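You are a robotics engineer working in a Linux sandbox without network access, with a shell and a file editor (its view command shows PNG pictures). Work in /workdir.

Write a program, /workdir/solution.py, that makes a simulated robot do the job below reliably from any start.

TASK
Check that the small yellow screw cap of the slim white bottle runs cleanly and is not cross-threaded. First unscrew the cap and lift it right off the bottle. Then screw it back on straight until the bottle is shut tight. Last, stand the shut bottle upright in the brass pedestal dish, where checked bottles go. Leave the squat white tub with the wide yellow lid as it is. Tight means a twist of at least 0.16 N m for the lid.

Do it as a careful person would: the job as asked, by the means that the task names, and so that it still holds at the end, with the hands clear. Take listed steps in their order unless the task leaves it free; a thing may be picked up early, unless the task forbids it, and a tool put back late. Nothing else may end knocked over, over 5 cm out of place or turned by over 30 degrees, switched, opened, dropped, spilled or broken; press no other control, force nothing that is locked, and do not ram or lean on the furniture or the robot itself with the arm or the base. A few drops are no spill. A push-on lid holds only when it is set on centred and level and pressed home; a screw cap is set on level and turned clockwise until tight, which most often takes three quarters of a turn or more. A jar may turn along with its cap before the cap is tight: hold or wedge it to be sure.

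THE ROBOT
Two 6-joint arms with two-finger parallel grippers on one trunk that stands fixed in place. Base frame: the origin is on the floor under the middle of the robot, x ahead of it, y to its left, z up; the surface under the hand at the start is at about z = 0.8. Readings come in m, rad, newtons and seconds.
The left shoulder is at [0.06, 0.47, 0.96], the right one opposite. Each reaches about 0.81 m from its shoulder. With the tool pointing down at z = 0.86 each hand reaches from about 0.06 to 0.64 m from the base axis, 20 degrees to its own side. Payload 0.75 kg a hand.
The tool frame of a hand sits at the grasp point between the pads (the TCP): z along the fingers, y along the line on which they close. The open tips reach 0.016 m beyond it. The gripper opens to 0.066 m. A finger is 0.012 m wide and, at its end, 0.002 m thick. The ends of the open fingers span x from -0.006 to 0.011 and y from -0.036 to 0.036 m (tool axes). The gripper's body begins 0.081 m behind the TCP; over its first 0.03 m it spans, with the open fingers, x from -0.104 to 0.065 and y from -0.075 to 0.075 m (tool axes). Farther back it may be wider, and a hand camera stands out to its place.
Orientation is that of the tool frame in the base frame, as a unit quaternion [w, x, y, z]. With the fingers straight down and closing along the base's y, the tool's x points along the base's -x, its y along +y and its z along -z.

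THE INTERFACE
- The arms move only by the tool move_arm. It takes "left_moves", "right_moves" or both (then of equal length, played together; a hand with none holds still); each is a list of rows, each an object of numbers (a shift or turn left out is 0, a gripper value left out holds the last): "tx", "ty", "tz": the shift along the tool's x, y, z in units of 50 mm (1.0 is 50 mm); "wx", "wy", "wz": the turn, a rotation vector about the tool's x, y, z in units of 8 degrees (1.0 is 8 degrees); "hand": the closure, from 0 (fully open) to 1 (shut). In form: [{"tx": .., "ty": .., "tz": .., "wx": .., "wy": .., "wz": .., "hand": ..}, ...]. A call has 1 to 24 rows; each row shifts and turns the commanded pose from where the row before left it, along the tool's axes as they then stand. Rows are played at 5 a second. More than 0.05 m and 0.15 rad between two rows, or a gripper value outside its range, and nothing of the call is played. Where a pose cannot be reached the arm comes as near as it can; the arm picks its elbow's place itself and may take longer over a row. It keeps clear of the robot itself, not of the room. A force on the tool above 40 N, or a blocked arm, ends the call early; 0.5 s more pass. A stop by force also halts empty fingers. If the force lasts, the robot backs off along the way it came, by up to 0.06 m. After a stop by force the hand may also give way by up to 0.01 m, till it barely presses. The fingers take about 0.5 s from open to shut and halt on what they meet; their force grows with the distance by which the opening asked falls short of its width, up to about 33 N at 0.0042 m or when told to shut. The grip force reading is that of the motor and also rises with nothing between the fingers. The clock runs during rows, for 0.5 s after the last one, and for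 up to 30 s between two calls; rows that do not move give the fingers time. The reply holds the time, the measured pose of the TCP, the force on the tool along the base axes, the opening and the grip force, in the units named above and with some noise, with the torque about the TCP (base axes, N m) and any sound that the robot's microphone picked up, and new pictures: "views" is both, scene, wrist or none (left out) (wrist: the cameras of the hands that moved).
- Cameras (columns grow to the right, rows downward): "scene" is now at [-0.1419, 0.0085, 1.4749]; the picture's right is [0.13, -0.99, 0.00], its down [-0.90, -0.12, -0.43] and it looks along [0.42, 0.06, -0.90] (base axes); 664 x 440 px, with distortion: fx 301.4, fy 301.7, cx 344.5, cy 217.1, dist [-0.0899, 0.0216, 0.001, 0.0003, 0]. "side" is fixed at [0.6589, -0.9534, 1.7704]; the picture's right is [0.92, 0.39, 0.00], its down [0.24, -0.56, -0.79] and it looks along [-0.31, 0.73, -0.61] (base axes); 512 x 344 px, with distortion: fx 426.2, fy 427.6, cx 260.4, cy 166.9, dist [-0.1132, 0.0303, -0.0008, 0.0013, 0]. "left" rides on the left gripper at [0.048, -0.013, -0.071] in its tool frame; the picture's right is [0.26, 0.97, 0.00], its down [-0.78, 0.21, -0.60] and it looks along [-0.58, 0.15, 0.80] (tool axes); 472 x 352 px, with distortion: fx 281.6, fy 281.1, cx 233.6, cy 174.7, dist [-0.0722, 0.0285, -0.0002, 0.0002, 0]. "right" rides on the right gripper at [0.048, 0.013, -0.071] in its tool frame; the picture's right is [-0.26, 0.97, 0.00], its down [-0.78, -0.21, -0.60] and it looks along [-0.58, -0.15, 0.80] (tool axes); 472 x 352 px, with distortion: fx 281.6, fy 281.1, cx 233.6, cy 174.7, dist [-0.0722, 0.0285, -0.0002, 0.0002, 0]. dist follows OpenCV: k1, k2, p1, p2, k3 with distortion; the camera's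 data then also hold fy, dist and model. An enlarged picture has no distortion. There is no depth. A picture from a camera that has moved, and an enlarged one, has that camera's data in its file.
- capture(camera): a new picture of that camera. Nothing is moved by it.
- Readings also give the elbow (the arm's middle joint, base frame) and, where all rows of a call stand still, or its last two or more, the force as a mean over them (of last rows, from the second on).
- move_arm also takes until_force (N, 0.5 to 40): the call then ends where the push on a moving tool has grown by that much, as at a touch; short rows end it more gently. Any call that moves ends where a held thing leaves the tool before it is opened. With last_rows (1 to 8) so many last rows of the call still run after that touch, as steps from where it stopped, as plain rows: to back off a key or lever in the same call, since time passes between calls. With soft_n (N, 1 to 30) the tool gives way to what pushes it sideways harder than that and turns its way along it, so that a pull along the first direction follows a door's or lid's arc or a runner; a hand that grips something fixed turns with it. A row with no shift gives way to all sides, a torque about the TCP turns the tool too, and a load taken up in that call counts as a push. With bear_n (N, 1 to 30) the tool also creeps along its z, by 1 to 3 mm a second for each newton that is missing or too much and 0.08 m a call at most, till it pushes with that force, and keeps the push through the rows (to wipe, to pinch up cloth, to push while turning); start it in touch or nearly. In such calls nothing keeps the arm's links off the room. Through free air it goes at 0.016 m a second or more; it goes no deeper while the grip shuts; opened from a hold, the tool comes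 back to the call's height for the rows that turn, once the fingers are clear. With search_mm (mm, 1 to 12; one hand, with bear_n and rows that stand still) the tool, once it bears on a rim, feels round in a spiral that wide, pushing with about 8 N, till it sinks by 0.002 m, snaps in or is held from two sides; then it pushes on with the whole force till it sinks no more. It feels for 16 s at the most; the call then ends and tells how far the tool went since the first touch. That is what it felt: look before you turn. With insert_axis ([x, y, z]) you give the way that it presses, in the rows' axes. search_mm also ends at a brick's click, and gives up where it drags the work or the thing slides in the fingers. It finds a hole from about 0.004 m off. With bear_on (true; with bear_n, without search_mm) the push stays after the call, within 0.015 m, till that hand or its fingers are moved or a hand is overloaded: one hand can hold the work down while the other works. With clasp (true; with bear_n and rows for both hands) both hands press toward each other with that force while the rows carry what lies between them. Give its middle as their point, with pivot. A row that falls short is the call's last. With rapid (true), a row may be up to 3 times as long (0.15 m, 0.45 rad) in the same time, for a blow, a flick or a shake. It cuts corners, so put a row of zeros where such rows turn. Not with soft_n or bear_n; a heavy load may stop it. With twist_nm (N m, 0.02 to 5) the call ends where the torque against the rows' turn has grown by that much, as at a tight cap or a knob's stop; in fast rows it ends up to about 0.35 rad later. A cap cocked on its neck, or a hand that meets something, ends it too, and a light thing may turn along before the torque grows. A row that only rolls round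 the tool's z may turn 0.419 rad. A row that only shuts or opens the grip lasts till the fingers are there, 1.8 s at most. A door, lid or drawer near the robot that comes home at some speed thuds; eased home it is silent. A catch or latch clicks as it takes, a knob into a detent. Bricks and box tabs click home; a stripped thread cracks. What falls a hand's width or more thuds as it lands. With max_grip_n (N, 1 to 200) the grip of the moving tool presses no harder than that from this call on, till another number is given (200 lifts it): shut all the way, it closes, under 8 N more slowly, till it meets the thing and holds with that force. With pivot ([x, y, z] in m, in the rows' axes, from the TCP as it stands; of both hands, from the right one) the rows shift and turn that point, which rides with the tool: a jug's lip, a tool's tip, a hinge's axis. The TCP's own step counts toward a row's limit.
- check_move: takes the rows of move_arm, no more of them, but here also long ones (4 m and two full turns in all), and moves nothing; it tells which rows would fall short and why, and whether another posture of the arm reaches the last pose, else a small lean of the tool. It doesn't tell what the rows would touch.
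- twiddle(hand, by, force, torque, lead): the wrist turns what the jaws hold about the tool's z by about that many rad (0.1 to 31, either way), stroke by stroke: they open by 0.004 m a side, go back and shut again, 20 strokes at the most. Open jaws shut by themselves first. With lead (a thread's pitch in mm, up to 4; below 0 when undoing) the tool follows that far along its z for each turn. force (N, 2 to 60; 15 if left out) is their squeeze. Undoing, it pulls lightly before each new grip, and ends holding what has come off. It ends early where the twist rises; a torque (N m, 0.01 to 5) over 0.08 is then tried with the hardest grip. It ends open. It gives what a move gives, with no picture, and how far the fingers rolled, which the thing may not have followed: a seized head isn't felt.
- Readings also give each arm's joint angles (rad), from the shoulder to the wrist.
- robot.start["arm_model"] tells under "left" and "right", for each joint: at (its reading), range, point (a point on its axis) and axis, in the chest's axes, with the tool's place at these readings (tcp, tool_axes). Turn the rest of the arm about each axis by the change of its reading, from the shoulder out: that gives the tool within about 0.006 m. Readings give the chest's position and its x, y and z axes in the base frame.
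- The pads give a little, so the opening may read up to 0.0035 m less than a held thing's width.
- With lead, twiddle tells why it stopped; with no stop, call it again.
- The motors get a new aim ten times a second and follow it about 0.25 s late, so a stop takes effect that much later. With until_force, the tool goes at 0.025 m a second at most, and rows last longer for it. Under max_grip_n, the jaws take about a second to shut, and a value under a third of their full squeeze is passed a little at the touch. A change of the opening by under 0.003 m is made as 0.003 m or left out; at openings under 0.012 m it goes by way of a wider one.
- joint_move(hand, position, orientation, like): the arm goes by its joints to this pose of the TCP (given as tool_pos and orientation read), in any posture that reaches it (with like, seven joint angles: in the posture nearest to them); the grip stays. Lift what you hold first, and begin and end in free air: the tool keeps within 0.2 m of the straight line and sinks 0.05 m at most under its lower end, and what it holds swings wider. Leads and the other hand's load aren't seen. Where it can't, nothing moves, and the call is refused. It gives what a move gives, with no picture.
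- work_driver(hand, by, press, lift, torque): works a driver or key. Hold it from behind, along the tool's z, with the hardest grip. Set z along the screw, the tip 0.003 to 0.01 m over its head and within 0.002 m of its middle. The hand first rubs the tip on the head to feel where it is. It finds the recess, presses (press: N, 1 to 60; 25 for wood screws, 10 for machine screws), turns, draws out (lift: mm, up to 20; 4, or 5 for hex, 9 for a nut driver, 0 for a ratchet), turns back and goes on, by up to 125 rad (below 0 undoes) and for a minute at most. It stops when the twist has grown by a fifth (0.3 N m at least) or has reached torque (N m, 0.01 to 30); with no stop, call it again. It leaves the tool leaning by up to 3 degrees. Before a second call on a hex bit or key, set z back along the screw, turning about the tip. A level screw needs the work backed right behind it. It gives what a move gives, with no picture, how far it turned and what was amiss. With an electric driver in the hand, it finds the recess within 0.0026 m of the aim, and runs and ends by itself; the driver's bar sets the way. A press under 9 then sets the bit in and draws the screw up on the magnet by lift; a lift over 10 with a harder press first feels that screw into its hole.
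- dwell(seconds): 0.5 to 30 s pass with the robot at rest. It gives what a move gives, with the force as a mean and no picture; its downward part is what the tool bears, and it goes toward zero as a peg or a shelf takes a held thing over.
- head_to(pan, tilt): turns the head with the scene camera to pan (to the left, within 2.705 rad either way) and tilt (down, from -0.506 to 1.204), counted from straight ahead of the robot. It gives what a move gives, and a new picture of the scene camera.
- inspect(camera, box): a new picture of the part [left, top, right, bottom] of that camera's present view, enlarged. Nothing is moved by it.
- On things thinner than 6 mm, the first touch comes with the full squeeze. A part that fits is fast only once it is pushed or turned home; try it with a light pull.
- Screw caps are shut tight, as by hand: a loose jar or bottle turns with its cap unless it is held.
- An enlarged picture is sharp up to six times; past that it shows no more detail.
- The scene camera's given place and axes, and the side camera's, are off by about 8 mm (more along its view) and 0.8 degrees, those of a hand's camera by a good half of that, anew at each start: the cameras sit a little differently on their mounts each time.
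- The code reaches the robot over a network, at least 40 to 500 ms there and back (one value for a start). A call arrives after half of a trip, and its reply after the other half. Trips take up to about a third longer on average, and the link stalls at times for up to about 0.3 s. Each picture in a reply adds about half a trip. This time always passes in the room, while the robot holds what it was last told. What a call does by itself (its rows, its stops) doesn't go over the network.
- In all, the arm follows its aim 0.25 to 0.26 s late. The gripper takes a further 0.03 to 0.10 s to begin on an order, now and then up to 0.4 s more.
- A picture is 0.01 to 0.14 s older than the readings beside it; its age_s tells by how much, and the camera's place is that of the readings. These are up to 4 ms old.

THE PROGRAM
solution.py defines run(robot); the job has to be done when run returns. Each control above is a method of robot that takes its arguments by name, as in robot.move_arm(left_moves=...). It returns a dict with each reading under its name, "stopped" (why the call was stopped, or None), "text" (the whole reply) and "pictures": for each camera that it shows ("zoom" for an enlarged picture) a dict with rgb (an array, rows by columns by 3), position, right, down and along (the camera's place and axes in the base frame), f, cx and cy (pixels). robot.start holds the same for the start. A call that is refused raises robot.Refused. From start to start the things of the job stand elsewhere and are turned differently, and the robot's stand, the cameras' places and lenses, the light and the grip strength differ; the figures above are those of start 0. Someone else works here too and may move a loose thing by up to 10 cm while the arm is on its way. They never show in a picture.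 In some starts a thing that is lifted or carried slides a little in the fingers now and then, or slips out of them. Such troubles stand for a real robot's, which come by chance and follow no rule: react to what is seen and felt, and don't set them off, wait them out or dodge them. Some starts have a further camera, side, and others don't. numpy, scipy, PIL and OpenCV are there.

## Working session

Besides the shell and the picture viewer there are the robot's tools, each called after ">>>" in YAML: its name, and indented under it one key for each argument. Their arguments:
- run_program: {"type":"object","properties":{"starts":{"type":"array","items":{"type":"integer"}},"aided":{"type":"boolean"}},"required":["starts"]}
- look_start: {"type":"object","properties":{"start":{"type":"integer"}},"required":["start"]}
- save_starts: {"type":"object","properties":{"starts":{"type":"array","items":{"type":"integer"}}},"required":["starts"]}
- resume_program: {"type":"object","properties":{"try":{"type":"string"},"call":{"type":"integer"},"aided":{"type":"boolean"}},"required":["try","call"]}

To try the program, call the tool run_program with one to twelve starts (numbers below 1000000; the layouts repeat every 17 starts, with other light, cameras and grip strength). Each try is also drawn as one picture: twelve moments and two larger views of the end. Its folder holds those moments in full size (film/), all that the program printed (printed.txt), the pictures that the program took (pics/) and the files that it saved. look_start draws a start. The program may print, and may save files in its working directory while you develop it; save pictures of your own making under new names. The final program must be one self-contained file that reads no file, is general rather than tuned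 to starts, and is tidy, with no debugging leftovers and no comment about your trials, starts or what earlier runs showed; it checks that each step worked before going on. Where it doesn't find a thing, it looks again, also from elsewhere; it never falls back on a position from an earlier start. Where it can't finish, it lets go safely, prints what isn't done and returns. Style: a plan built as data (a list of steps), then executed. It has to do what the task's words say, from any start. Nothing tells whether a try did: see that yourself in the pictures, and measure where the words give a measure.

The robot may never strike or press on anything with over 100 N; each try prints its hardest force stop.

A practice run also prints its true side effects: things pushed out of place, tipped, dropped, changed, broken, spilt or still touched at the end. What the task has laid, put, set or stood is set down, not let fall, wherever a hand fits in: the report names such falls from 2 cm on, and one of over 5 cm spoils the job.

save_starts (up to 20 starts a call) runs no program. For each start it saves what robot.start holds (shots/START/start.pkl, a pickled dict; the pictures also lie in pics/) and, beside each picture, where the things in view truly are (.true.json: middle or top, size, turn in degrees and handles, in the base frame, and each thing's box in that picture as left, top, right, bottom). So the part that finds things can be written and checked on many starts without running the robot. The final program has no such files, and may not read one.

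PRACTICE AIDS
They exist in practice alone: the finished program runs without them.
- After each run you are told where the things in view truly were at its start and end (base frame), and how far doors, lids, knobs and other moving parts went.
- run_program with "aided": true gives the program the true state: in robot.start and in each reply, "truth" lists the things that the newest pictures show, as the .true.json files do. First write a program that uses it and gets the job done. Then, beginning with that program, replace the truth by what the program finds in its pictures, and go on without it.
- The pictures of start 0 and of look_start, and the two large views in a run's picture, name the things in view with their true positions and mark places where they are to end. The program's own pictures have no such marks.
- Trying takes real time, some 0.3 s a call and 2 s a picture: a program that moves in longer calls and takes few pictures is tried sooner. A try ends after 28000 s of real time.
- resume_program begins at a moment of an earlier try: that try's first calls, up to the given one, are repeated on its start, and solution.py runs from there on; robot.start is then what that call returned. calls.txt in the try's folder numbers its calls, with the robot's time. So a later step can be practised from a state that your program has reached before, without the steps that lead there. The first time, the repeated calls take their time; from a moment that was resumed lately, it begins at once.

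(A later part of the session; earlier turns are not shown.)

View /tmp/a.png

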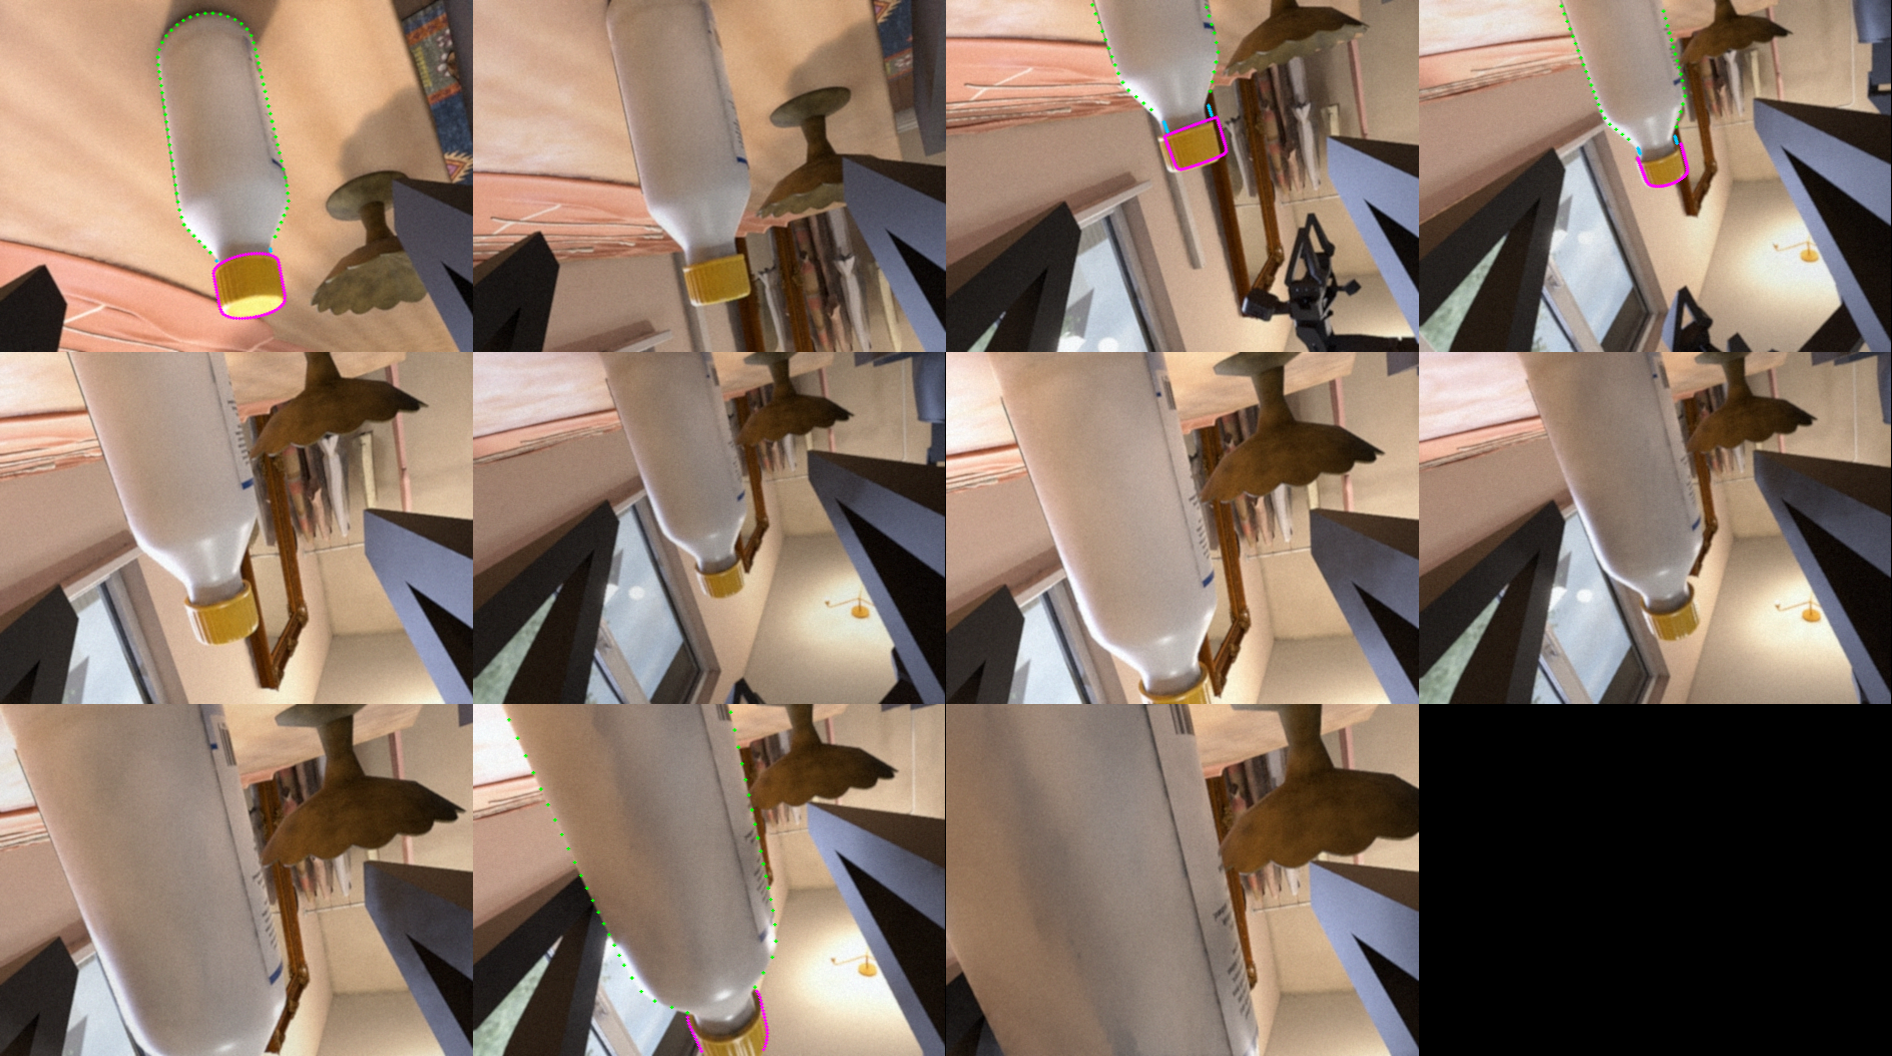

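```bash
cd /workdir; ls dev runs; cat dev/p1_geom.py; cat dev/build.sh
```

```text
dev:
__pycache__
bottle.pkl
build.sh
calib_bottle.py
calib_fingers.py
core.py
dbg.py
fingers.pkl
lib0.py
m.py
p1_geom.py
p2_vision.py
plot.py
vis0.py

runs:
002_start0
003_start0
003_start4
004_start0
005_start0
005_start1
005_start12
005_start15
"""Unscrew the slim bottle's cap, lift it off, screw it back on tight and stand the bottle in the dish.

One hand holds the bottle on the bench from the side while the other works the cap from above.
The joint readings are too coarse for this, so every approach is steered by fitting the outlines
of the bottle, its cap and the dish to enlarged pictures.  Units: metres, radians, newtons.
"""
import cv2
import numpy as np
from scipy.spatial.transform import Rotation

HANDS = ("left", "right")
UP = np.array([0.0, 0.0, 1.0])
BENCH = 0.8
OPEN = 0.066


class Failed(Exception):
    """A step could not be done."""


# ---------------------------------------------------------------- geometry

def turn(vector):
    return Rotation.from_rotvec(vector).as_matrix()


def turn_of(matrix):
    return Rotation.from_matrix(matrix).as_rotvec()


def about_y(angle):
    c, s = np.cos(angle), np.sin(angle)
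    return np.array([[c, 0, s], [0, 1, 0], [-s, 0, c]])


def about_z(angle):
    c, s = np.cos(angle), np.sin(angle)
    return np.array([[c, -s, 0], [s, c, 0], [0, 0, 1]])


def frame(axes=np.eye(3), origin=(0, 0, 0)):
    pose = np.eye(4)
    pose[:3, :3], pose[:3, 3] = axes, origin
    return pose


def apply(pose, points):
    return np.asarray(points) @ pose[:3, :3].T + pose[:3, 3]


def shifted(pose, shift):
    return frame(pose[:3, :3], pose[:3, 3] + shift)


def nudged(pose, change, centre):
    """The pose shifted by change[:3] and turned by change[3:] about the point centre."""
    spin = turn(change[3:])
    return frame(spin @ pose[:3, :3], centre + spin @ (pose[:3, 3] - centre) + change[:3])


def swing(a, b):
    """The smallest turn that takes direction a to direction b."""
    axis = np.cross(a, b)
    return turn(axis / max(norm(axis), 1e-9) * angle_between(a, b))


def angle_between(a, b):
    return np.arctan2(norm(np.cross(a, b)), np.dot(a, b))


def norm(vector):
    return float(np.linalg.norm(vector))


def heading(yaw):
    return np.array([np.cos(yaw), np.sin(yaw), 0.0])


def pointing(yaw, pitch):
    """Tool axes with the fingers heading along yaw, pitch below level, and closing level."""
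    return about_z(yaw) @ about_y(np.pi / 2 + pitch)


def standing(place, height=BENCH):
    return frame(origin=(place[0], place[1], height))


# ---------------------------------------------------------------- arm kinematics

UPPER_ARM, UPPER_BEND, FOREARM, HAND_LENGTH = 0.3059, 0.1974, 0.3, 0.1997
MIRROR = {"left": -1, "right": 1}
JOINT_RANGE = np.array([[-3.05, 3.05], [-1.81, 1.22], [0.2, 3.1], [-3.05, 3.05], [-1.83, 2.19], [-3.05, 3.05]])


def shoulder(hand):
    return np.array([0.06, -0.47 * MIRROR[hand], 0.96])


def bearing(hand, place):
    return np.arctan2(place[1] - shoulder(hand)[1], place[0] - shoulder(hand)[0])


def links(hand, q):
    """Elbow, wrist and tool pose at the joint angles q."""
    side = MIRROR[hand]
    waist = about_z(side * q[0])
    elbow = shoulder(hand) + (waist @ about_y(q[1] + UPPER_BEND))[:, 2] * UPPER_ARM
    forearm = waist @ about_y(q[1] + q[2])
    wrist = elbow + forearm[:, 2] * FOREARM
    axes = forearm @ about_z(side * q[3]) @ about_y(q[4]) @ about_z(side * q[5])
    return elbow, wrist, frame(axes, wrist + axes[:, 2] * HAND_LENGTH)


def solve(hand, pose, like=np.zeros(6)):
    """Joint angles for a tool pose, with the wrist nearest to like; None when out of reach."""
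    side = MIRROR[hand]
    wrist = pose[:3, 3] - pose[:3, 2] * HAND_LENGTH - shoulder(hand)
    span = norm(wrist)
    if not 0.02 < span < UPPER_ARM + FOREARM:
        return None
    waist = np.arctan2(wrist[1], wrist[0])
    lean = (np.arctan2(norm(wrist[:2]), wrist[2]) - UPPER_BEND
            - np.arccos((UPPER_ARM ** 2 + span ** 2 - FOREARM ** 2) / (2 * UPPER_ARM * span)))
    bend = np.pi + UPPER_BEND - np.arccos((UPPER_ARM ** 2 + FOREARM ** 2 - span ** 2) / (2 * UPPER_ARM * FOREARM))
    w = (about_z(waist) @ about_y(lean + bend)).T @ pose[:3, :3]
    options = [np.array([side * waist, lean, bend, side * np.arctan2(s * w[1, 2], s * w[0, 2]),
                         s * np.arccos(np.clip(w[2, 2], -1, 1)), side * np.arctan2(s * w[2, 1], -s * w[2, 0])])
               for s in (1, -1)]
    return min(options, key=lambda q: np.abs(q - like)[3:5].sum())
cd /workdir/dev; cat p[0-9]_*.py > core.py
```

```bash
cd /workdir; cat dev/p2_vision.py
```

```text
# ---------------------------------------------------------------- pictures and outlines

class View:
    """A picture together with the pose of its camera."""

    def __init__(self, picture, pose=None):
        self.rgb = picture["rgb"]
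        self.smooth = cv2.GaussianBlur(self.rgb.astype(np.float32), (0, 0), 0.8)
        self.size = np.array(self.rgb.shape[1::-1])
        self.focal = np.array([picture["f"], picture.get("fy", picture["f"])])
        self.centre = np.array([picture["cx"], picture["cy"]])
        self.radial = picture.get("dist", (0, 0))[:2]
        if pose is None:
            u, _, v = np.linalg.svd(np.stack([picture["right"], picture["down"], picture["along"]], 1))
            pose = frame(u @ v, picture["position"])
        self.pose = pose

    def local(self, points):
        return (np.asarray(points) - self.pose[:3, 3]) @ self.pose[:3, :3]

    def project(self, points):
        local = self.local(points)
        flat = local[..., :2] / np.maximum(local[..., 2:], 1e-3)
        r2 = np.minimum((flat ** 2).sum(-1, keepdims=True), 2.5)
        return flat * (1 + self.radial[0] * r2 + self.radial[1] * r2 ** 2) * self.focal + self.centre

    def ray(self, pixel):
        """The direction seen at a pixel, scaled to unit depth."""
        flat = bent = (np.asarray(pixel, float) - self.centre) / self.focal
        for _ in range(5):
            r2 = flat @ flat
            flat = bent / (1 + self.radial[0] * r2 + self.radial[1] * r2 ** 2)
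        return self.pose[:3, :3] @ np.append(flat, 1.0)

    def on_level(self, pixel, height):
        ray = self.ray(pixel)
        return self.pose[:3, 3] + ray * (height - self.pose[2, 3]) / ray[2]

    def colours(self, pixels):
        pixels = pixels.astype(np.float32)
        return cv2.remap(self.smooth, pixels[..., 0], pixels[..., 1], cv2.INTER_LINEAR,
                         borderMode=cv2.BORDER_REPLICATE)

    def shows(self, pixels):
        return ((pixels > 4) & (pixels < self.size - 5)).all(-1)


def yellowness(rgb):
    red, green, blue = np.moveaxis(rgb, -1, 0)
    return (green - blue - 0.4 * np.abs(red - green)) / (green + blue + 20)


def yellow_edge(inner, outer):
    return (yellowness(inner) - yellowness(outer)) / 0.12


def dark_edge(inner, outer):
    inner, outer = inner.mean(-1), outer.mean(-1)
    return np.log((outer + 15) / (inner + 15)) * np.clip(1.4 - inner / 130, 0.1, 1) / 0.3


def any_edge(inner, outer):
    step = np.log((outer + 25) / (inner + 25))
    grey = step.mean(-1, keepdims=True)
    return np.sqrt(grey[..., 0] ** 2 + 4 * ((step - grey) ** 2).sum(-1)) / 0.1


class Lathe:
    """A round thing made of convex parts, each a profile of (radius, height) and a kind of edge.

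    Only the heights within a part's span give true edges; the rest is where it joins the next part.
    """

    def __init__(self, *parts):
        angles = np.linspace(0, 2 * np.pi, 96, endpoint=False)
        self.parts = [(np.array([(r * np.cos(a), r * np.sin(a), z) for r, z in profile for a in angles]), edge, span)
                      for profile, edge, span in parts]
        self.points = np.concatenate([part[0] for part in self.parts])
        self.middle = np.array([0, 0, (self.points[:, 2].min() + self.points[:, 2].max()) / 2])

    def outline(self, view, pose):
        """For each part: its visible outline points, their outward normals in the picture, its edge."""
        eye = apply(np.linalg.inv(pose), view.pose[:3, 3])
        flats = [view.project(apply(pose, part[0])).astype(np.float32) for part in self.parts]
        rings = [cv2.convexHull(flat, returnPoints=False)[:, 0] for flat in flats]
        gaps = [abs(eye[2] - np.clip(eye[2], part[0][:, 2].min(), part[0][:, 2].max())) for part in self.parts]
        result = []
        for (points, edge, span), flat, ring, gap in zip(self.parts, flats, rings, gaps):
            ring = np.append(ring, ring[0])
            sides = np.diff(flat[ring], axis=0)
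            lengths = np.linalg.norm(sides, axis=1) + 1e-6
            run = np.append(0, np.cumsum(lengths))
            at = np.linspace(0, run[-1], 80, endpoint=False)
            side = np.searchsorted(run, at, "right") - 1
            spots = np.stack([np.interp(at, run, points[ring, k]) for k in range(3)], 1)
            normals = (sides / lengths[:, None])[side] @ np.array([[0, -1], [1, 0]])
            pixels = view.project(apply(pose, spots))
            keep = view.shows(pixels) & (spots[:, 2] >= span[0]) & (spots[:, 2] <= span[1])
            for other_flat, other_ring, other_gap in zip(flats, rings, gaps):
                if other_gap < gap:
                    keep &= [cv2.pointPolygonTest(other_flat[other_ring], tuple(p), True) < -3 for p in pixels]
            result.append((spots[keep], normals[keep], edge))
        return result


class Fingers:
    """The edges of both fingertips as the hand's own camera sees them, in the tool frame."""

    def __init__(self, opening):
        points, ways = [], []
        for side in (1, -1):
            flip = np.array([1, side, 1])
            near, far = np.array([0.0084, opening / 2, 0.0155]), np.array([-0.0014, opening / 2, 0.0155])
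            for start, way, first, last, sense in (
                    (near + (0, 0.0021, 0), np.array([0.204, 0.424, -1]) * 0.03, 0.06, 1.0, -1),
                    (near, far - near, 0.2, 0.8, 1),
                    (far, np.array([-0.356, 0.097, -1]) * 0.03, 0.06, 1.0, 1)):
                points += [(start + t * way) * flip for t in np.linspace(first, last, 14)]
                ways += [way * flip * sense * side] * 14
        self.points, self.ways = np.array(points), np.array(ways)

    def outline(self, view, pose):
        pixels = view.project(apply(pose, self.points))
        along = view.project(apply(pose, self.points + 0.01 * self.ways)) - pixels
        normals = along / np.linalg.norm(along, axis=1, keepdims=True) @ np.array([[0, 1], [-1, 0]])
        keep = view.shows(pixels)
        return [(self.points[keep], normals[keep], dark_edge)]


WHOLE = (-1, 1)
BODY_PART = ([(0.0218, 0), (0.0241, 0.0035), (0.0241, 0.084), (0.0233, 0.0914), (0.0132, 0.1082)],
             any_edge, (-1, 0.107))
NECK_PART = ([(0.0115, 0.1083), (0.0115, 0.1185)], any_edge, (0.112, 0.117))
CAP_PART = ([(0.0137, 0.1186), (0.0137, 0.1196), (0.0134, 0.1335), (0.0129, 0.1354), (0.012, 0.1361)],
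            yellow_edge, WHOLE)
BOTTLE = Lathe(BODY_PART, NECK_PART, CAP_PART)
CAP = Lathe(CAP_PART)
CAP_MIDDLE, CAP_TOP = 0.127, 0.136


def edge_profiles(view, pixels, normals, edge, reach):
    """Along each normal: the offsets tried, the edge strength (0 to 1) and the colour slope there."""
    offsets = np.arange(-reach - 1.5, reach + 1.6, 0.5)
    colours = view.colours(pixels[:, None] + offsets[:, None] * normals[:, None])
    strength = np.maximum(edge(colours[:, :-6], colours[:, 6:]), 0) ** 2
    slope = np.linalg.norm(colours[:, 4:-2] - colours[:, 2:-4], axis=-1)
    return offsets[3:-3], strength / (1 + strength), slope


def consensus(lever, offsets, strength, slope, change, spread):
    """The pose step that lays most of the outline on edges, from random sets of edge peaks."""
    random = np.random.default_rng(0)
    peaks = strength * (slope >= np.roll(slope, 1, 1)) * (slope >= np.roll(slope, -1, 1))
    odds = (peaks ** 2).ravel() + 1e-9
    rows, columns = np.unravel_index(random.choice(odds.size, (2500, 6), p=odds / odds.sum()), peaks.shape)
    picked = lever[rows]
    steps = np.linalg.solve(picked.transpose(0, 2, 1) @ picked + np.diag(spread ** -2.0),
                            (picked * offsets[columns][..., None]).sum(1)[..., None]
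                            - (change / spread ** 2)[:, None])[..., 0]
    support = np.pad(cv2.GaussianBlur(cv2.dilate(peaks, np.ones((1, 7))), (9, 1), 2), ((0, 0), (1, 1)))

    def merit(trials):
        index = np.clip(np.rint((trials @ lever.T - offsets[0]) * 2).astype(int) + 1, 0, len(offsets) + 1)
        return support[np.arange(len(lever)), index].sum(1) - 0.5 * (((change + trials) / spread) ** 2).sum(1)

    steps = np.vstack([steps[np.argsort(-merit(steps))[:40]], np.zeros(6)])
    for width in (4.0, 2.5, 1.5):
        near = peaks * np.exp(-0.5 * ((offsets - (steps @ lever.T)[..., None]) / width) ** 2)
        weight, target = near.max(-1), offsets[near.argmax(-1)]
        weighted = lever.T * weight[:, None]
        steps = np.linalg.solve(weighted @ lever + np.diag(spread ** -2.0),
                                weighted @ target[..., None] - (change / spread ** 2)[:, None])[..., 0]
    return steps[np.argmax(merit(steps))]


def polish(lever, offsets, strength, slope, change, spread):
    """A robust least-squares step to the nearest edges, and how well each point then agrees."""
    found = offsets[np.argmax(strength * np.sqrt(slope) * np.exp(-0.5 * (offsets / offsets[-1]) ** 2), 1)]
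    for _ in range(3):
        pull = slope ** 2 * np.exp(-0.5 * ((offsets - found[:, None]) / 1.2) ** 2) + 1e-9
        found = (pull * offsets).sum(1) / pull.sum(1)
    clear = np.clip(4 * strength[np.arange(len(found)), np.rint((found - offsets[0]) * 2).astype(int)], 0, 1)
    step = np.zeros(6)
    for _ in range(6):
        weighted = lever.T * clear / (1 + (found - lever @ step) ** 2) ** 2
        step = np.linalg.solve(weighted @ lever + np.diag(spread ** -2.0), weighted @ found - change / spread ** 2)
    return step, clear * (np.abs(found - lever @ step) < 1.5)


def fit(view, shape, guess, centre, shift, tilt, reaches=(24, 8)):
    """Lay a shape's outline on the picture's edges, starting from a guess that may be off by
    about shift and by about tilt round the point centre.

    Gives the pose and, for each part, the share of its visible outline that lies on edges.
    """
    spread = np.append(np.broadcast_to(shift, 3), np.broadcast_to(tilt, 3))
    change = np.zeros(6)
    for reach, wide in [(reach, True) for reach in reaches] + [(4, False)] * 3:
        pose = nudged(guess, change, centre)
        parts = shape.outline(view, pose)
        points, normals = (np.concatenate([part[k] for part in parts]) for k in (0, 1))
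        if len(points) < 15:
            return pose, np.zeros(len(parts))
        pixels = view.project(apply(pose, points))
        lever = np.stack([((view.project(apply(nudged(guess, change + 1e-6 * unit, centre), points)) - pixels)
                           * normals).sum(1) / 1e-6 for unit in np.eye(6)], 1)
        profiles = [edge_profiles(view, view.project(apply(pose, spots)), across, edge, reach)
                    for spots, across, edge in parts if len(spots)]
        evidence = (lever, profiles[0][0], *(np.concatenate([p[k] for p in profiles]) for k in (1, 2)), change, spread)
        if wide:
            change = change + consensus(*evidence)
        else:
            step, agree = polish(*evidence)
            change = change + step
    shares = np.split(agree, np.cumsum([len(part[0]) for part in parts])[:-1])
    return nudged(guess, change, centre), np.array([share.sum() / max(len(share), 12) for share in shares])


def blob_guesses(view, shape, guess, feature, within, scales=(0.88, 1.0, 1.13), count=2):
    """Guesses moved to where a patch of the shape's size stands out most in the feature picture."""
    middle = apply(guess, shape.middle)
    spot, depth = view.project(middle), view.local(middle)[2]
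    hull = cv2.convexHull((view.project(apply(guess, shape.points)) - spot).astype(np.float32))[:, 0]
    shrink = max(1.0, np.abs(hull).max() / 16)
    small = cv2.resize(feature, None, fx=1 / shrink, fy=1 / shrink, interpolation=cv2.INTER_AREA)
    stands_out = []
    for scale in scales:
        inner, outer = np.zeros((2, 51, 51), np.float32)
        for patch, grown in ((inner, 1.0), (outer, 1.3)):
            cv2.fillConvexPoly(patch, np.rint((hull * scale * grown / shrink + 25) * 16).astype(np.int32), 1, shift=4)
        ring = outer - inner
        stands_out.append(cv2.filter2D(small, -1, inner / inner.sum() - ring / ring.sum()))
    stands_out = np.array(stands_out)
    pixels = (np.stack(np.meshgrid(*map(np.arange, small.shape[::-1])), -1) + 0.5) * shrink - 0.5
    stands_out -= 0.05 * (np.linalg.norm(pixels - spot, axis=-1) * depth / view.focal[0] / within) ** 2
    guesses = []
    for _ in range(count):
        k, row, column = np.unravel_index(stands_out.argmax(), stands_out.shape)
        guesses.append(shifted(guess, view.pose[:3, 3] + view.ray(pixels[row, column]) * depth / scales[k] - middle))
        stands_out[:, max(row - 10, 0):row + 11, max(column - 10, 0):column + 11] = -9
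    return guesses


def find_bottle(view, guess, within=0.03, tilt=0.06):
    """The pose of the capped bottle near a guess, or None."""
    feature = np.clip(yellowness(view.smooth), 0, 0.35)
    for start in blob_guesses(view, CAP, guess, feature, within):
        middle = apply(start, CAP.middle)
        pose, (body, _, cap) = fit(view, BOTTLE, start, middle, 0.08 * view.local(middle)[2], (tilt, tilt, 1e-4))
        if body > 0.4 and cap > 0.5:
            return pose
    return None


def find_mount(view, opening):
    """The camera's true pose in the tool frame, from a view that is placed in the tool frame; or None."""
    tool, (share,) = fit(view, Fingers(opening), frame(), view.pose[:3, 3], 0.005, 0.005, reaches=(45, 10))
    return np.linalg.inv(tool) @ view.pose if share > 0.7 else None
```

```bash
cd /workdir; cat dev/lib0.py; cat solution.py; cat dev/dbg.py dev/m.py
```

```text
import numpy as np, pickle, json, cv2, glob, os
from scipy.spatial.transform import Rotation as Ro
np.set_printoptions(precision=4,suppress=True,linewidth=170)
SIGN={'left':-1,'right':1}
def rv(v): return Ro.from_rotvec(v).as_matrix()
def lg(R): return Ro.from_matrix(R).as_rotvec()
def rq(q): return Ro.from_quat([q[1],q[2],q[3],q[0]]).as_matrix()
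def qr(R):
    q=Ro.from_matrix(R).as_quat(); return [float(q[3]),float(q[0]),float(q[1]),float(q[2])]
def Rz(a): c,s=np.cos(a),np.sin(a); return np.array([[c,-s,0],[s,c,0],[0,0,1]])
def Ry(a): c,s=np.cos(a),np.sin(a); return np.array([[c,0,s],[0,1,0],[-s,0,c]])
def T(R,p):
    M=np.eye(4); M[:3,:3]=R; M[:3,3]=p; return M
inv=np.linalg.inv
L1=np.hypot(.3,.06); A0=np.arctan2(.06,.3); L2=.3; L3=.1997
def shoulder(s): return np.array([.06,-.47*SIGN[s],.96])
def fk(s,q):
    g=SIGN[s]; B=Rz(g*q[0])
    e=shoulder(s)+B@Ry(q[1]+A0)[:,2]*L1
    F=B@Ry(q[1]+q[2]); w=e+F[:,2]*L2
    R=F@Rz(g*q[3])@Ry(q[4])@Rz(g*q[5])
    return T(R,w+R[:,2]*L3)
def ik(s,M,like=None):
    g=SIGN[s]; w=M[:3,3]-M[:3,2]*L3-shoulder(s); d=np.linalg.norm(w)
    if d>L1+L2: return None
    az=np.arctan2(w[1],w[0]); a=np.arctan2(np.hypot(w[0],w[1]),w[2])
    q1=a-np.arccos((L1*L1+d*d-L2*L2)/(2*L1*d))-A0
    q2=np.pi-np.arccos((L1*L1+L2*L2-d*d)/(2*L1*L2))+A0
    W=(Rz(az)@Ry(q1+q2)).T@M[:3,:3]
    out=[]
    for f in (1,-1):
        out.append(np.array([g*az,q1,q2,g*np.arctan2(f*W[1,2],f*W[0,2]),f*np.arccos(np.clip(W[2,2],-1,1)),g*np.arctan2(f*W[2,1],-f*W[2,0])]))
    like=np.zeros(6) if like is None else like
    return min(out,key=lambda q:np.abs(q-like)[3:].sum())
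def tool(yaw,pitch):
    "fingers point along yaw, pitch below horizontal"
    return Rz(yaw)@Ry(np.pi/2+pitch)
def meas(r,s): return T(rq(r[s+'_orientation']),r[s+'_tool_pos'])
def joints(r,s): return np.delete(np.array(r[s+'_joint angles']),2)
def proj(p,X):
    d=np.array(X)-p['position']; z=d@p['along']; x=d@p['right']/z; y=d@p['down']/z
    r=x*x+y*y; k=p.get('dist',[0]*5); s=1+k[0]*r+k[1]*r*r
    return np.stack([p['cx']+p['f']*x*s,p['cy']+p.get('fy',p['f'])*y*s],-1)
class Rob:
    def __init__(s,robot):
        s.robot=robot; s.r=robot.start; s.cmd={h:meas(s.r,h) for h in SIGN}; s.log=[]; s.pics=dict(s.r['pictures'])
    def note(s,r,tag):
        if 'time' in r: s.r=r
        s.pics.update(r['pictures'])
        s.log.append(dict(tag=tag,r=dict(s.r,pictures=None),cmd={h:c.copy() for h,c in s.cmd.items()},pics=r['pictures'],truth=r.get('truth'),text=r['text']))
        return r
    def save(s): pickle.dump(s.log,open('log.pkl','wb'))
    def jump(s,h,M,tag='jump'):
        q=ik(h,M); like=[float(a) for a in np.insert(q,2,0)]
        r=s.robot.joint_move(hand=h,position=[float(a) for a in M[:3,3]],orientation=qr(M[:3,:3]),like=like)
        s.cmd[h]=M.copy(); return s.note(r,tag)
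    def rows(s,h,M,step=.03,ang=.12,n=None):
        A=s.cmd[h]; w=lg(A[:3,:3].T@M[:3,:3]); d=M[:3,3]-A[:3,3]
        n=n or max(1,int(np.ceil(max(np.linalg.norm(d)/step,np.linalg.norm(w)/ang))))
        out=[]
        for i in range(n):
            t=(A[:3,:3]@rv(w*i/n)).T@d/n/.05; a=w/n/np.radians(8)
            out.append(dict(zip(('tx','ty','tz','wx','wy','wz'),map(float,[*t,*a]))))
        return out
    def go(s,h,M,tag='go',step=.03,ang=.12,n=None,rest=0,**kw):
        rows=s.rows(h,M,step,ang,n)+[{}]*rest
        for i in range(0,len(rows),24):
            r=s.robot.move_arm(**{h+'_moves':rows[i:i+24]},**kw)
            if r['stopped']: print('STOP',tag,r['stopped']); break
        s.cmd[h]=M.copy(); return s.note(r,tag)
    def grip(s,h,w,tag='grip',**kw):
        return s.note(s.robot.move_arm(**{h+'_moves':[{'hand':float(1-w/.066)}]},**kw),tag)
    def cap(s,c,tag='cap'): return s.note(s.robot.capture(camera=c),tag)['pictures'][c]
    def zoom(s,c,box,tag='zoom'): return s.note(s.robot.inspect(camera=c,box=[int(round(b)) for b in box]),tag)['pictures']['zoom']
    def head(s,pan,tilt,tag='head'): return s.note(s.robot.head_to(pan=pan,tilt=tilt),tag)['pictures']['scene']
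    def show(s,h,tag=''):
        r=s.r; M=meas(r,h); C=s.cmd[h]
        print(tag,h,'t',r['time'],'p',M[:3,3],'dp',np.round((M[:3,3]-C[:3,3])*1e3,1),'dq',np.round((ik(h,M,joints(r,h))-ik(h,C,joints(r,h)))*1e3,1),'F',r[h+'_ft_force'],'M',r[h+'_moment'],'w',r[h+'_gripper_width'],r[h+'_grasp_force'])
def truth(r,name,small=None):
    for t in r['truth']:
        if name in t['name'] and 'centre' in t and (name!='lid' or t['size'][0]<.04): return t
def jac(s,q):
    M=fk(s,q); J=np.zeros((6,6))
    for i in range(6):
        d=np.zeros(6); d[i]=1e-6; N=fk(s,q+d)
        J[:3,i]=(N[:3,3]-M[:3,3])/1e-6; J[3:,i]=lg(N[:3,:3]@M[:3,:3].T)/1e-6
    return J
def load(run): return pickle.load(open(f'/workdir/runs/{run}/log.pkl','rb'))
LO=np.array([-1.5,2,1,-2,-2,-3])*1e-3; HI=np.array([1.5,28,12,2,4,3])*1e-3
TOL=np.array([1,1.2,1.2,3,2,6])*1e-3
def settle(R,h,M,n=4,tag='settle',tol=.0007,**kw):
    for i in range(n):
        q=ik(h,meas(R.r,h),joints(R.r,h)); qt=ik(h,M,q); e=q-ik(h,R.cmd[h],q); d=qt-q
        if i and np.linalg.norm(meas(R.r,h)[:3,3]-M[:3,3])<tol and np.abs(d).max()<.008: break
        big=np.abs(d)>.03
        en=np.where(d>TOL,np.where(big,LO,np.minimum(e,LO)),np.where(d<-TOL,np.where(big,HI,np.maximum(e,HI)),np.clip(e,LO,HI)))
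        R.go(h,fk(h,qt-en),tag=tag,rest=1,step=.015,**kw)
        P(tag,i,np.round((meas(R.r,h)[:3,3]-M[:3,3])*1e3,1),np.round((ik(h,meas(R.r,h),q)-qt)*1e3,1))
_f=None
def P(*a):
    global _f
    if _f is None: _f=open('out.txt','w')
    print(*a,file=_f,flush=True)
def st(R,h,tag=''):
    r=R.r; M=meas(r,h); C=R.cmd[h]; b=truth(r,'bottle'); c=truth(r,'lid')
    f=lambda t: t and (t['centre'],t['yaw'],t['tilt'])
    P(tag,h[0],'t',r['time'],'p',M[:3,3],'dp',np.round((M[:3,3]-C[:3,3])*1e3,1),'q6 %.3f'%joints(r,h)[5],'F',r[h+'_ft_force'],'M',r[h+'_moment'],'w',r[h+'_gripper_width'],r[h+'_grasp_force'],'B',f(b),'C',f(c),r['stopped'] or '')
    x=[l for l in r['text'].split('\n') if not any(l.startswith(k) for k in('left_','right_','time','chest','head','left joints','right joints'))]
    if x: P('     >>',x)
def scenezoom(R,X,h=40,cam='scene'):
    u,v=proj(R.pics[cam],X); return R.zoom(cam,[u-h*1.5,v-h,u+h*1.5,v+h])
def zoomon(R,cam,X,half,tag='zoom'):
    p=R.pics[cam]; H,W=p['rgb'].shape[:2]; u,v=proj(p,X)
    hh=min(H/2,half*p['f']/((np.array(X)-p['position'])@p['along'])); hw=hh*W/H
    u=np.clip(u,hw,W-hw); v=np.clip(v,hh,H-hh)
    return R.zoom(cam,[u-hw,v-hh,u+hw,v+hh],tag)
def pics(run,tags):
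    return [(l,p) for l in load(run) if l['tag'] in tags for p in l['pics'].values()]
def mont(ims,cols,h,out='/tmp/a.png',names=None):
    ims=[cv2.resize(np.ascontiguousarray(i[:,:,::-1]),(int(i.shape[1]*h/i.shape[0]),h),interpolation=cv2.INTER_AREA if h<i.shape[0] else cv2.INTER_CUBIC) for i in ims]
    if names:
        for i,n in zip(ims,names): cv2.putText(i,str(n),(3,14),0,.45,(0,255,0))
    w=max(i.shape[1] for i in ims); ims=[np.pad(i,((0,0),(0,w-i.shape[1]),(0,0))) for i in ims]
    while len(ims)%cols: ims.append(np.zeros_like(ims[0]))
    cv2.imwrite(out,np.vstack([np.hstack(ims[i:i+cols]) for i in range(0,len(ims),cols)]))
import sys; sys.path.insert(0,'/workdir/dev')
from lib0 import *
def run(robot):
    R=Rob(robot); b=np.array(truth(robot.start,'bottle')['centre']); d=np.array(truth(robot.start,'dish')['centre'])
    try:
        for h in SIGN:
            M=R.cmd[h].copy(); M[2,3]=1.1; R.go(h,M)
        park={h:T(tool(0,np.pi/2),[.3,-.5*SIGN[h],1.1]) for h in SIGN}
        for h in SIGN: R.jump(h,park[h])
        R.head(0,0.9,tag='scene')
        zoomon(R,'scene',b,.085,'scene_bottle'); zoomon(R,'scene',d,.085,'scene_dish')
        if 'side' in R.pics: zoomon(R,'side',b,.085,'side_bottle'); zoomon(R,'side',d,.085,'side_dish')
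        for h in SIGN:
            for w in (.03,.048,.066):
                R.grip(h,w,tag='f'); R.go(h,R.cmd[h],views='wrist',tag='fingers')
                R.zoom(h,[90,40,390,264],'fingerzoom')
        for h in SIGN:
            a=np.arctan2(*(b-shoulder(h))[1::-1])
            G=T(tool(a,np.pi/2),[b[0],b[1],.99])
            if ik(h,G) is not None:
                R.jump(h,T(G[:3,:3],[b[0],b[1],1.02]) if ik(h,T(G[:3,:3],[b[0],b[1],1.02])) is not None else G)
                for z,t in ((.99,0),(.97,0),(.97,1.57),(.97,3.0),(.97,0),(.97,-1.57),(.97,0)):
                    R.go(h,T(tool(a+t,np.pi/2),[b[0],b[1],z]),ang=.4 if z==R.cmd[h][2,3] and 0 else .14,views='wrist',tag='top',rest=1)
                    zoomon(R,h,b+[0,0,.035],.05,'topzoom')
                M=R.cmd[h].copy(); M[2,3]=1.03; R.go(h,M)
                R.jump(h,park[h])
        for h in SIGN:
          for X,name in ((b,'bottle'),(d,'dish')):
            a=np.arctan2(*(X-shoulder(h))[1::-1]); u=np.array([np.cos(a),np.sin(a),0])
            if not .45<np.linalg.norm((X-shoulder(h))[:2])<.8: continue
            G=lambda back,z,pit: T(tool(a,np.radians(pit)),np.r_[X[:2],z]-back*u)
            R.jump(h,G(.11,1.03,37))
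            for v in ((.11,.98,55),(.11,.935,37),(.11,.94,20)):
                R.go(h,G(*v),views='wrist',tag='side_'+name,rest=1); zoomon(R,h,X,.08,'sidezoom_'+name)
                if name=='bottle': zoomon(R,h,X+[0,0,.045],.035,'sidezoom_cap')
            R.go(h,G(.11,1.05,37)); R.jump(h,park[h])
    finally: R.save()
import numpy as np, cv2, pickle, core as C
from lib0 import load, mont, meas, truth, rq
np.set_printoptions(precision=4,suppress=True,linewidth=190)
def overlay(v,shape,pose,im=None,col=None):
    im=v.rgb.copy() if im is None else im
    for k,(X,n,e) in enumerate(shape.outline(v,pose)):
        for p in v.project(C.apply(pose,X)):
            cv2.circle(im,tuple(int(round(a*16)) for a in p),18,col or [(0,255,0),(0,200,255),(255,0,255),(255,0,0)][k%4],-1,cv2.LINE_AA,4)
    return im
import sys,cv2,numpy as np
# m.py out cols height files...
out,cols,h=sys.argv[1],int(sys.argv[2]),int(sys.argv[3])
ims=[]
for f in sys.argv[4:]:
    im=cv2.imread(f)
    im=cv2.resize(im,(int(im.shape[1]*h/im.shape[0]),h),interpolation=cv2.INTER_AREA if h<im.shape[0] else cv2.INTER_CUBIC)
    cv2.putText(im,'/'.join(f.split('/')[-3:]).replace('pics/','').replace('.png',''),(3,14),0,0.45,(0,255,0),1)
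    ims.append(im)
w=max(i.shape[1] for i in ims)
ims=[np.pad(i,((0,0),(0,w-i.shape[1]),(0,0))) for i in ims]
while len(ims)%cols: ims.append(np.zeros_like(ims[0]))
cv2.imwrite(out,np.vstack([np.hstack(ims[i:i+cols]) for i in range(0,len(ims),cols)]))
```

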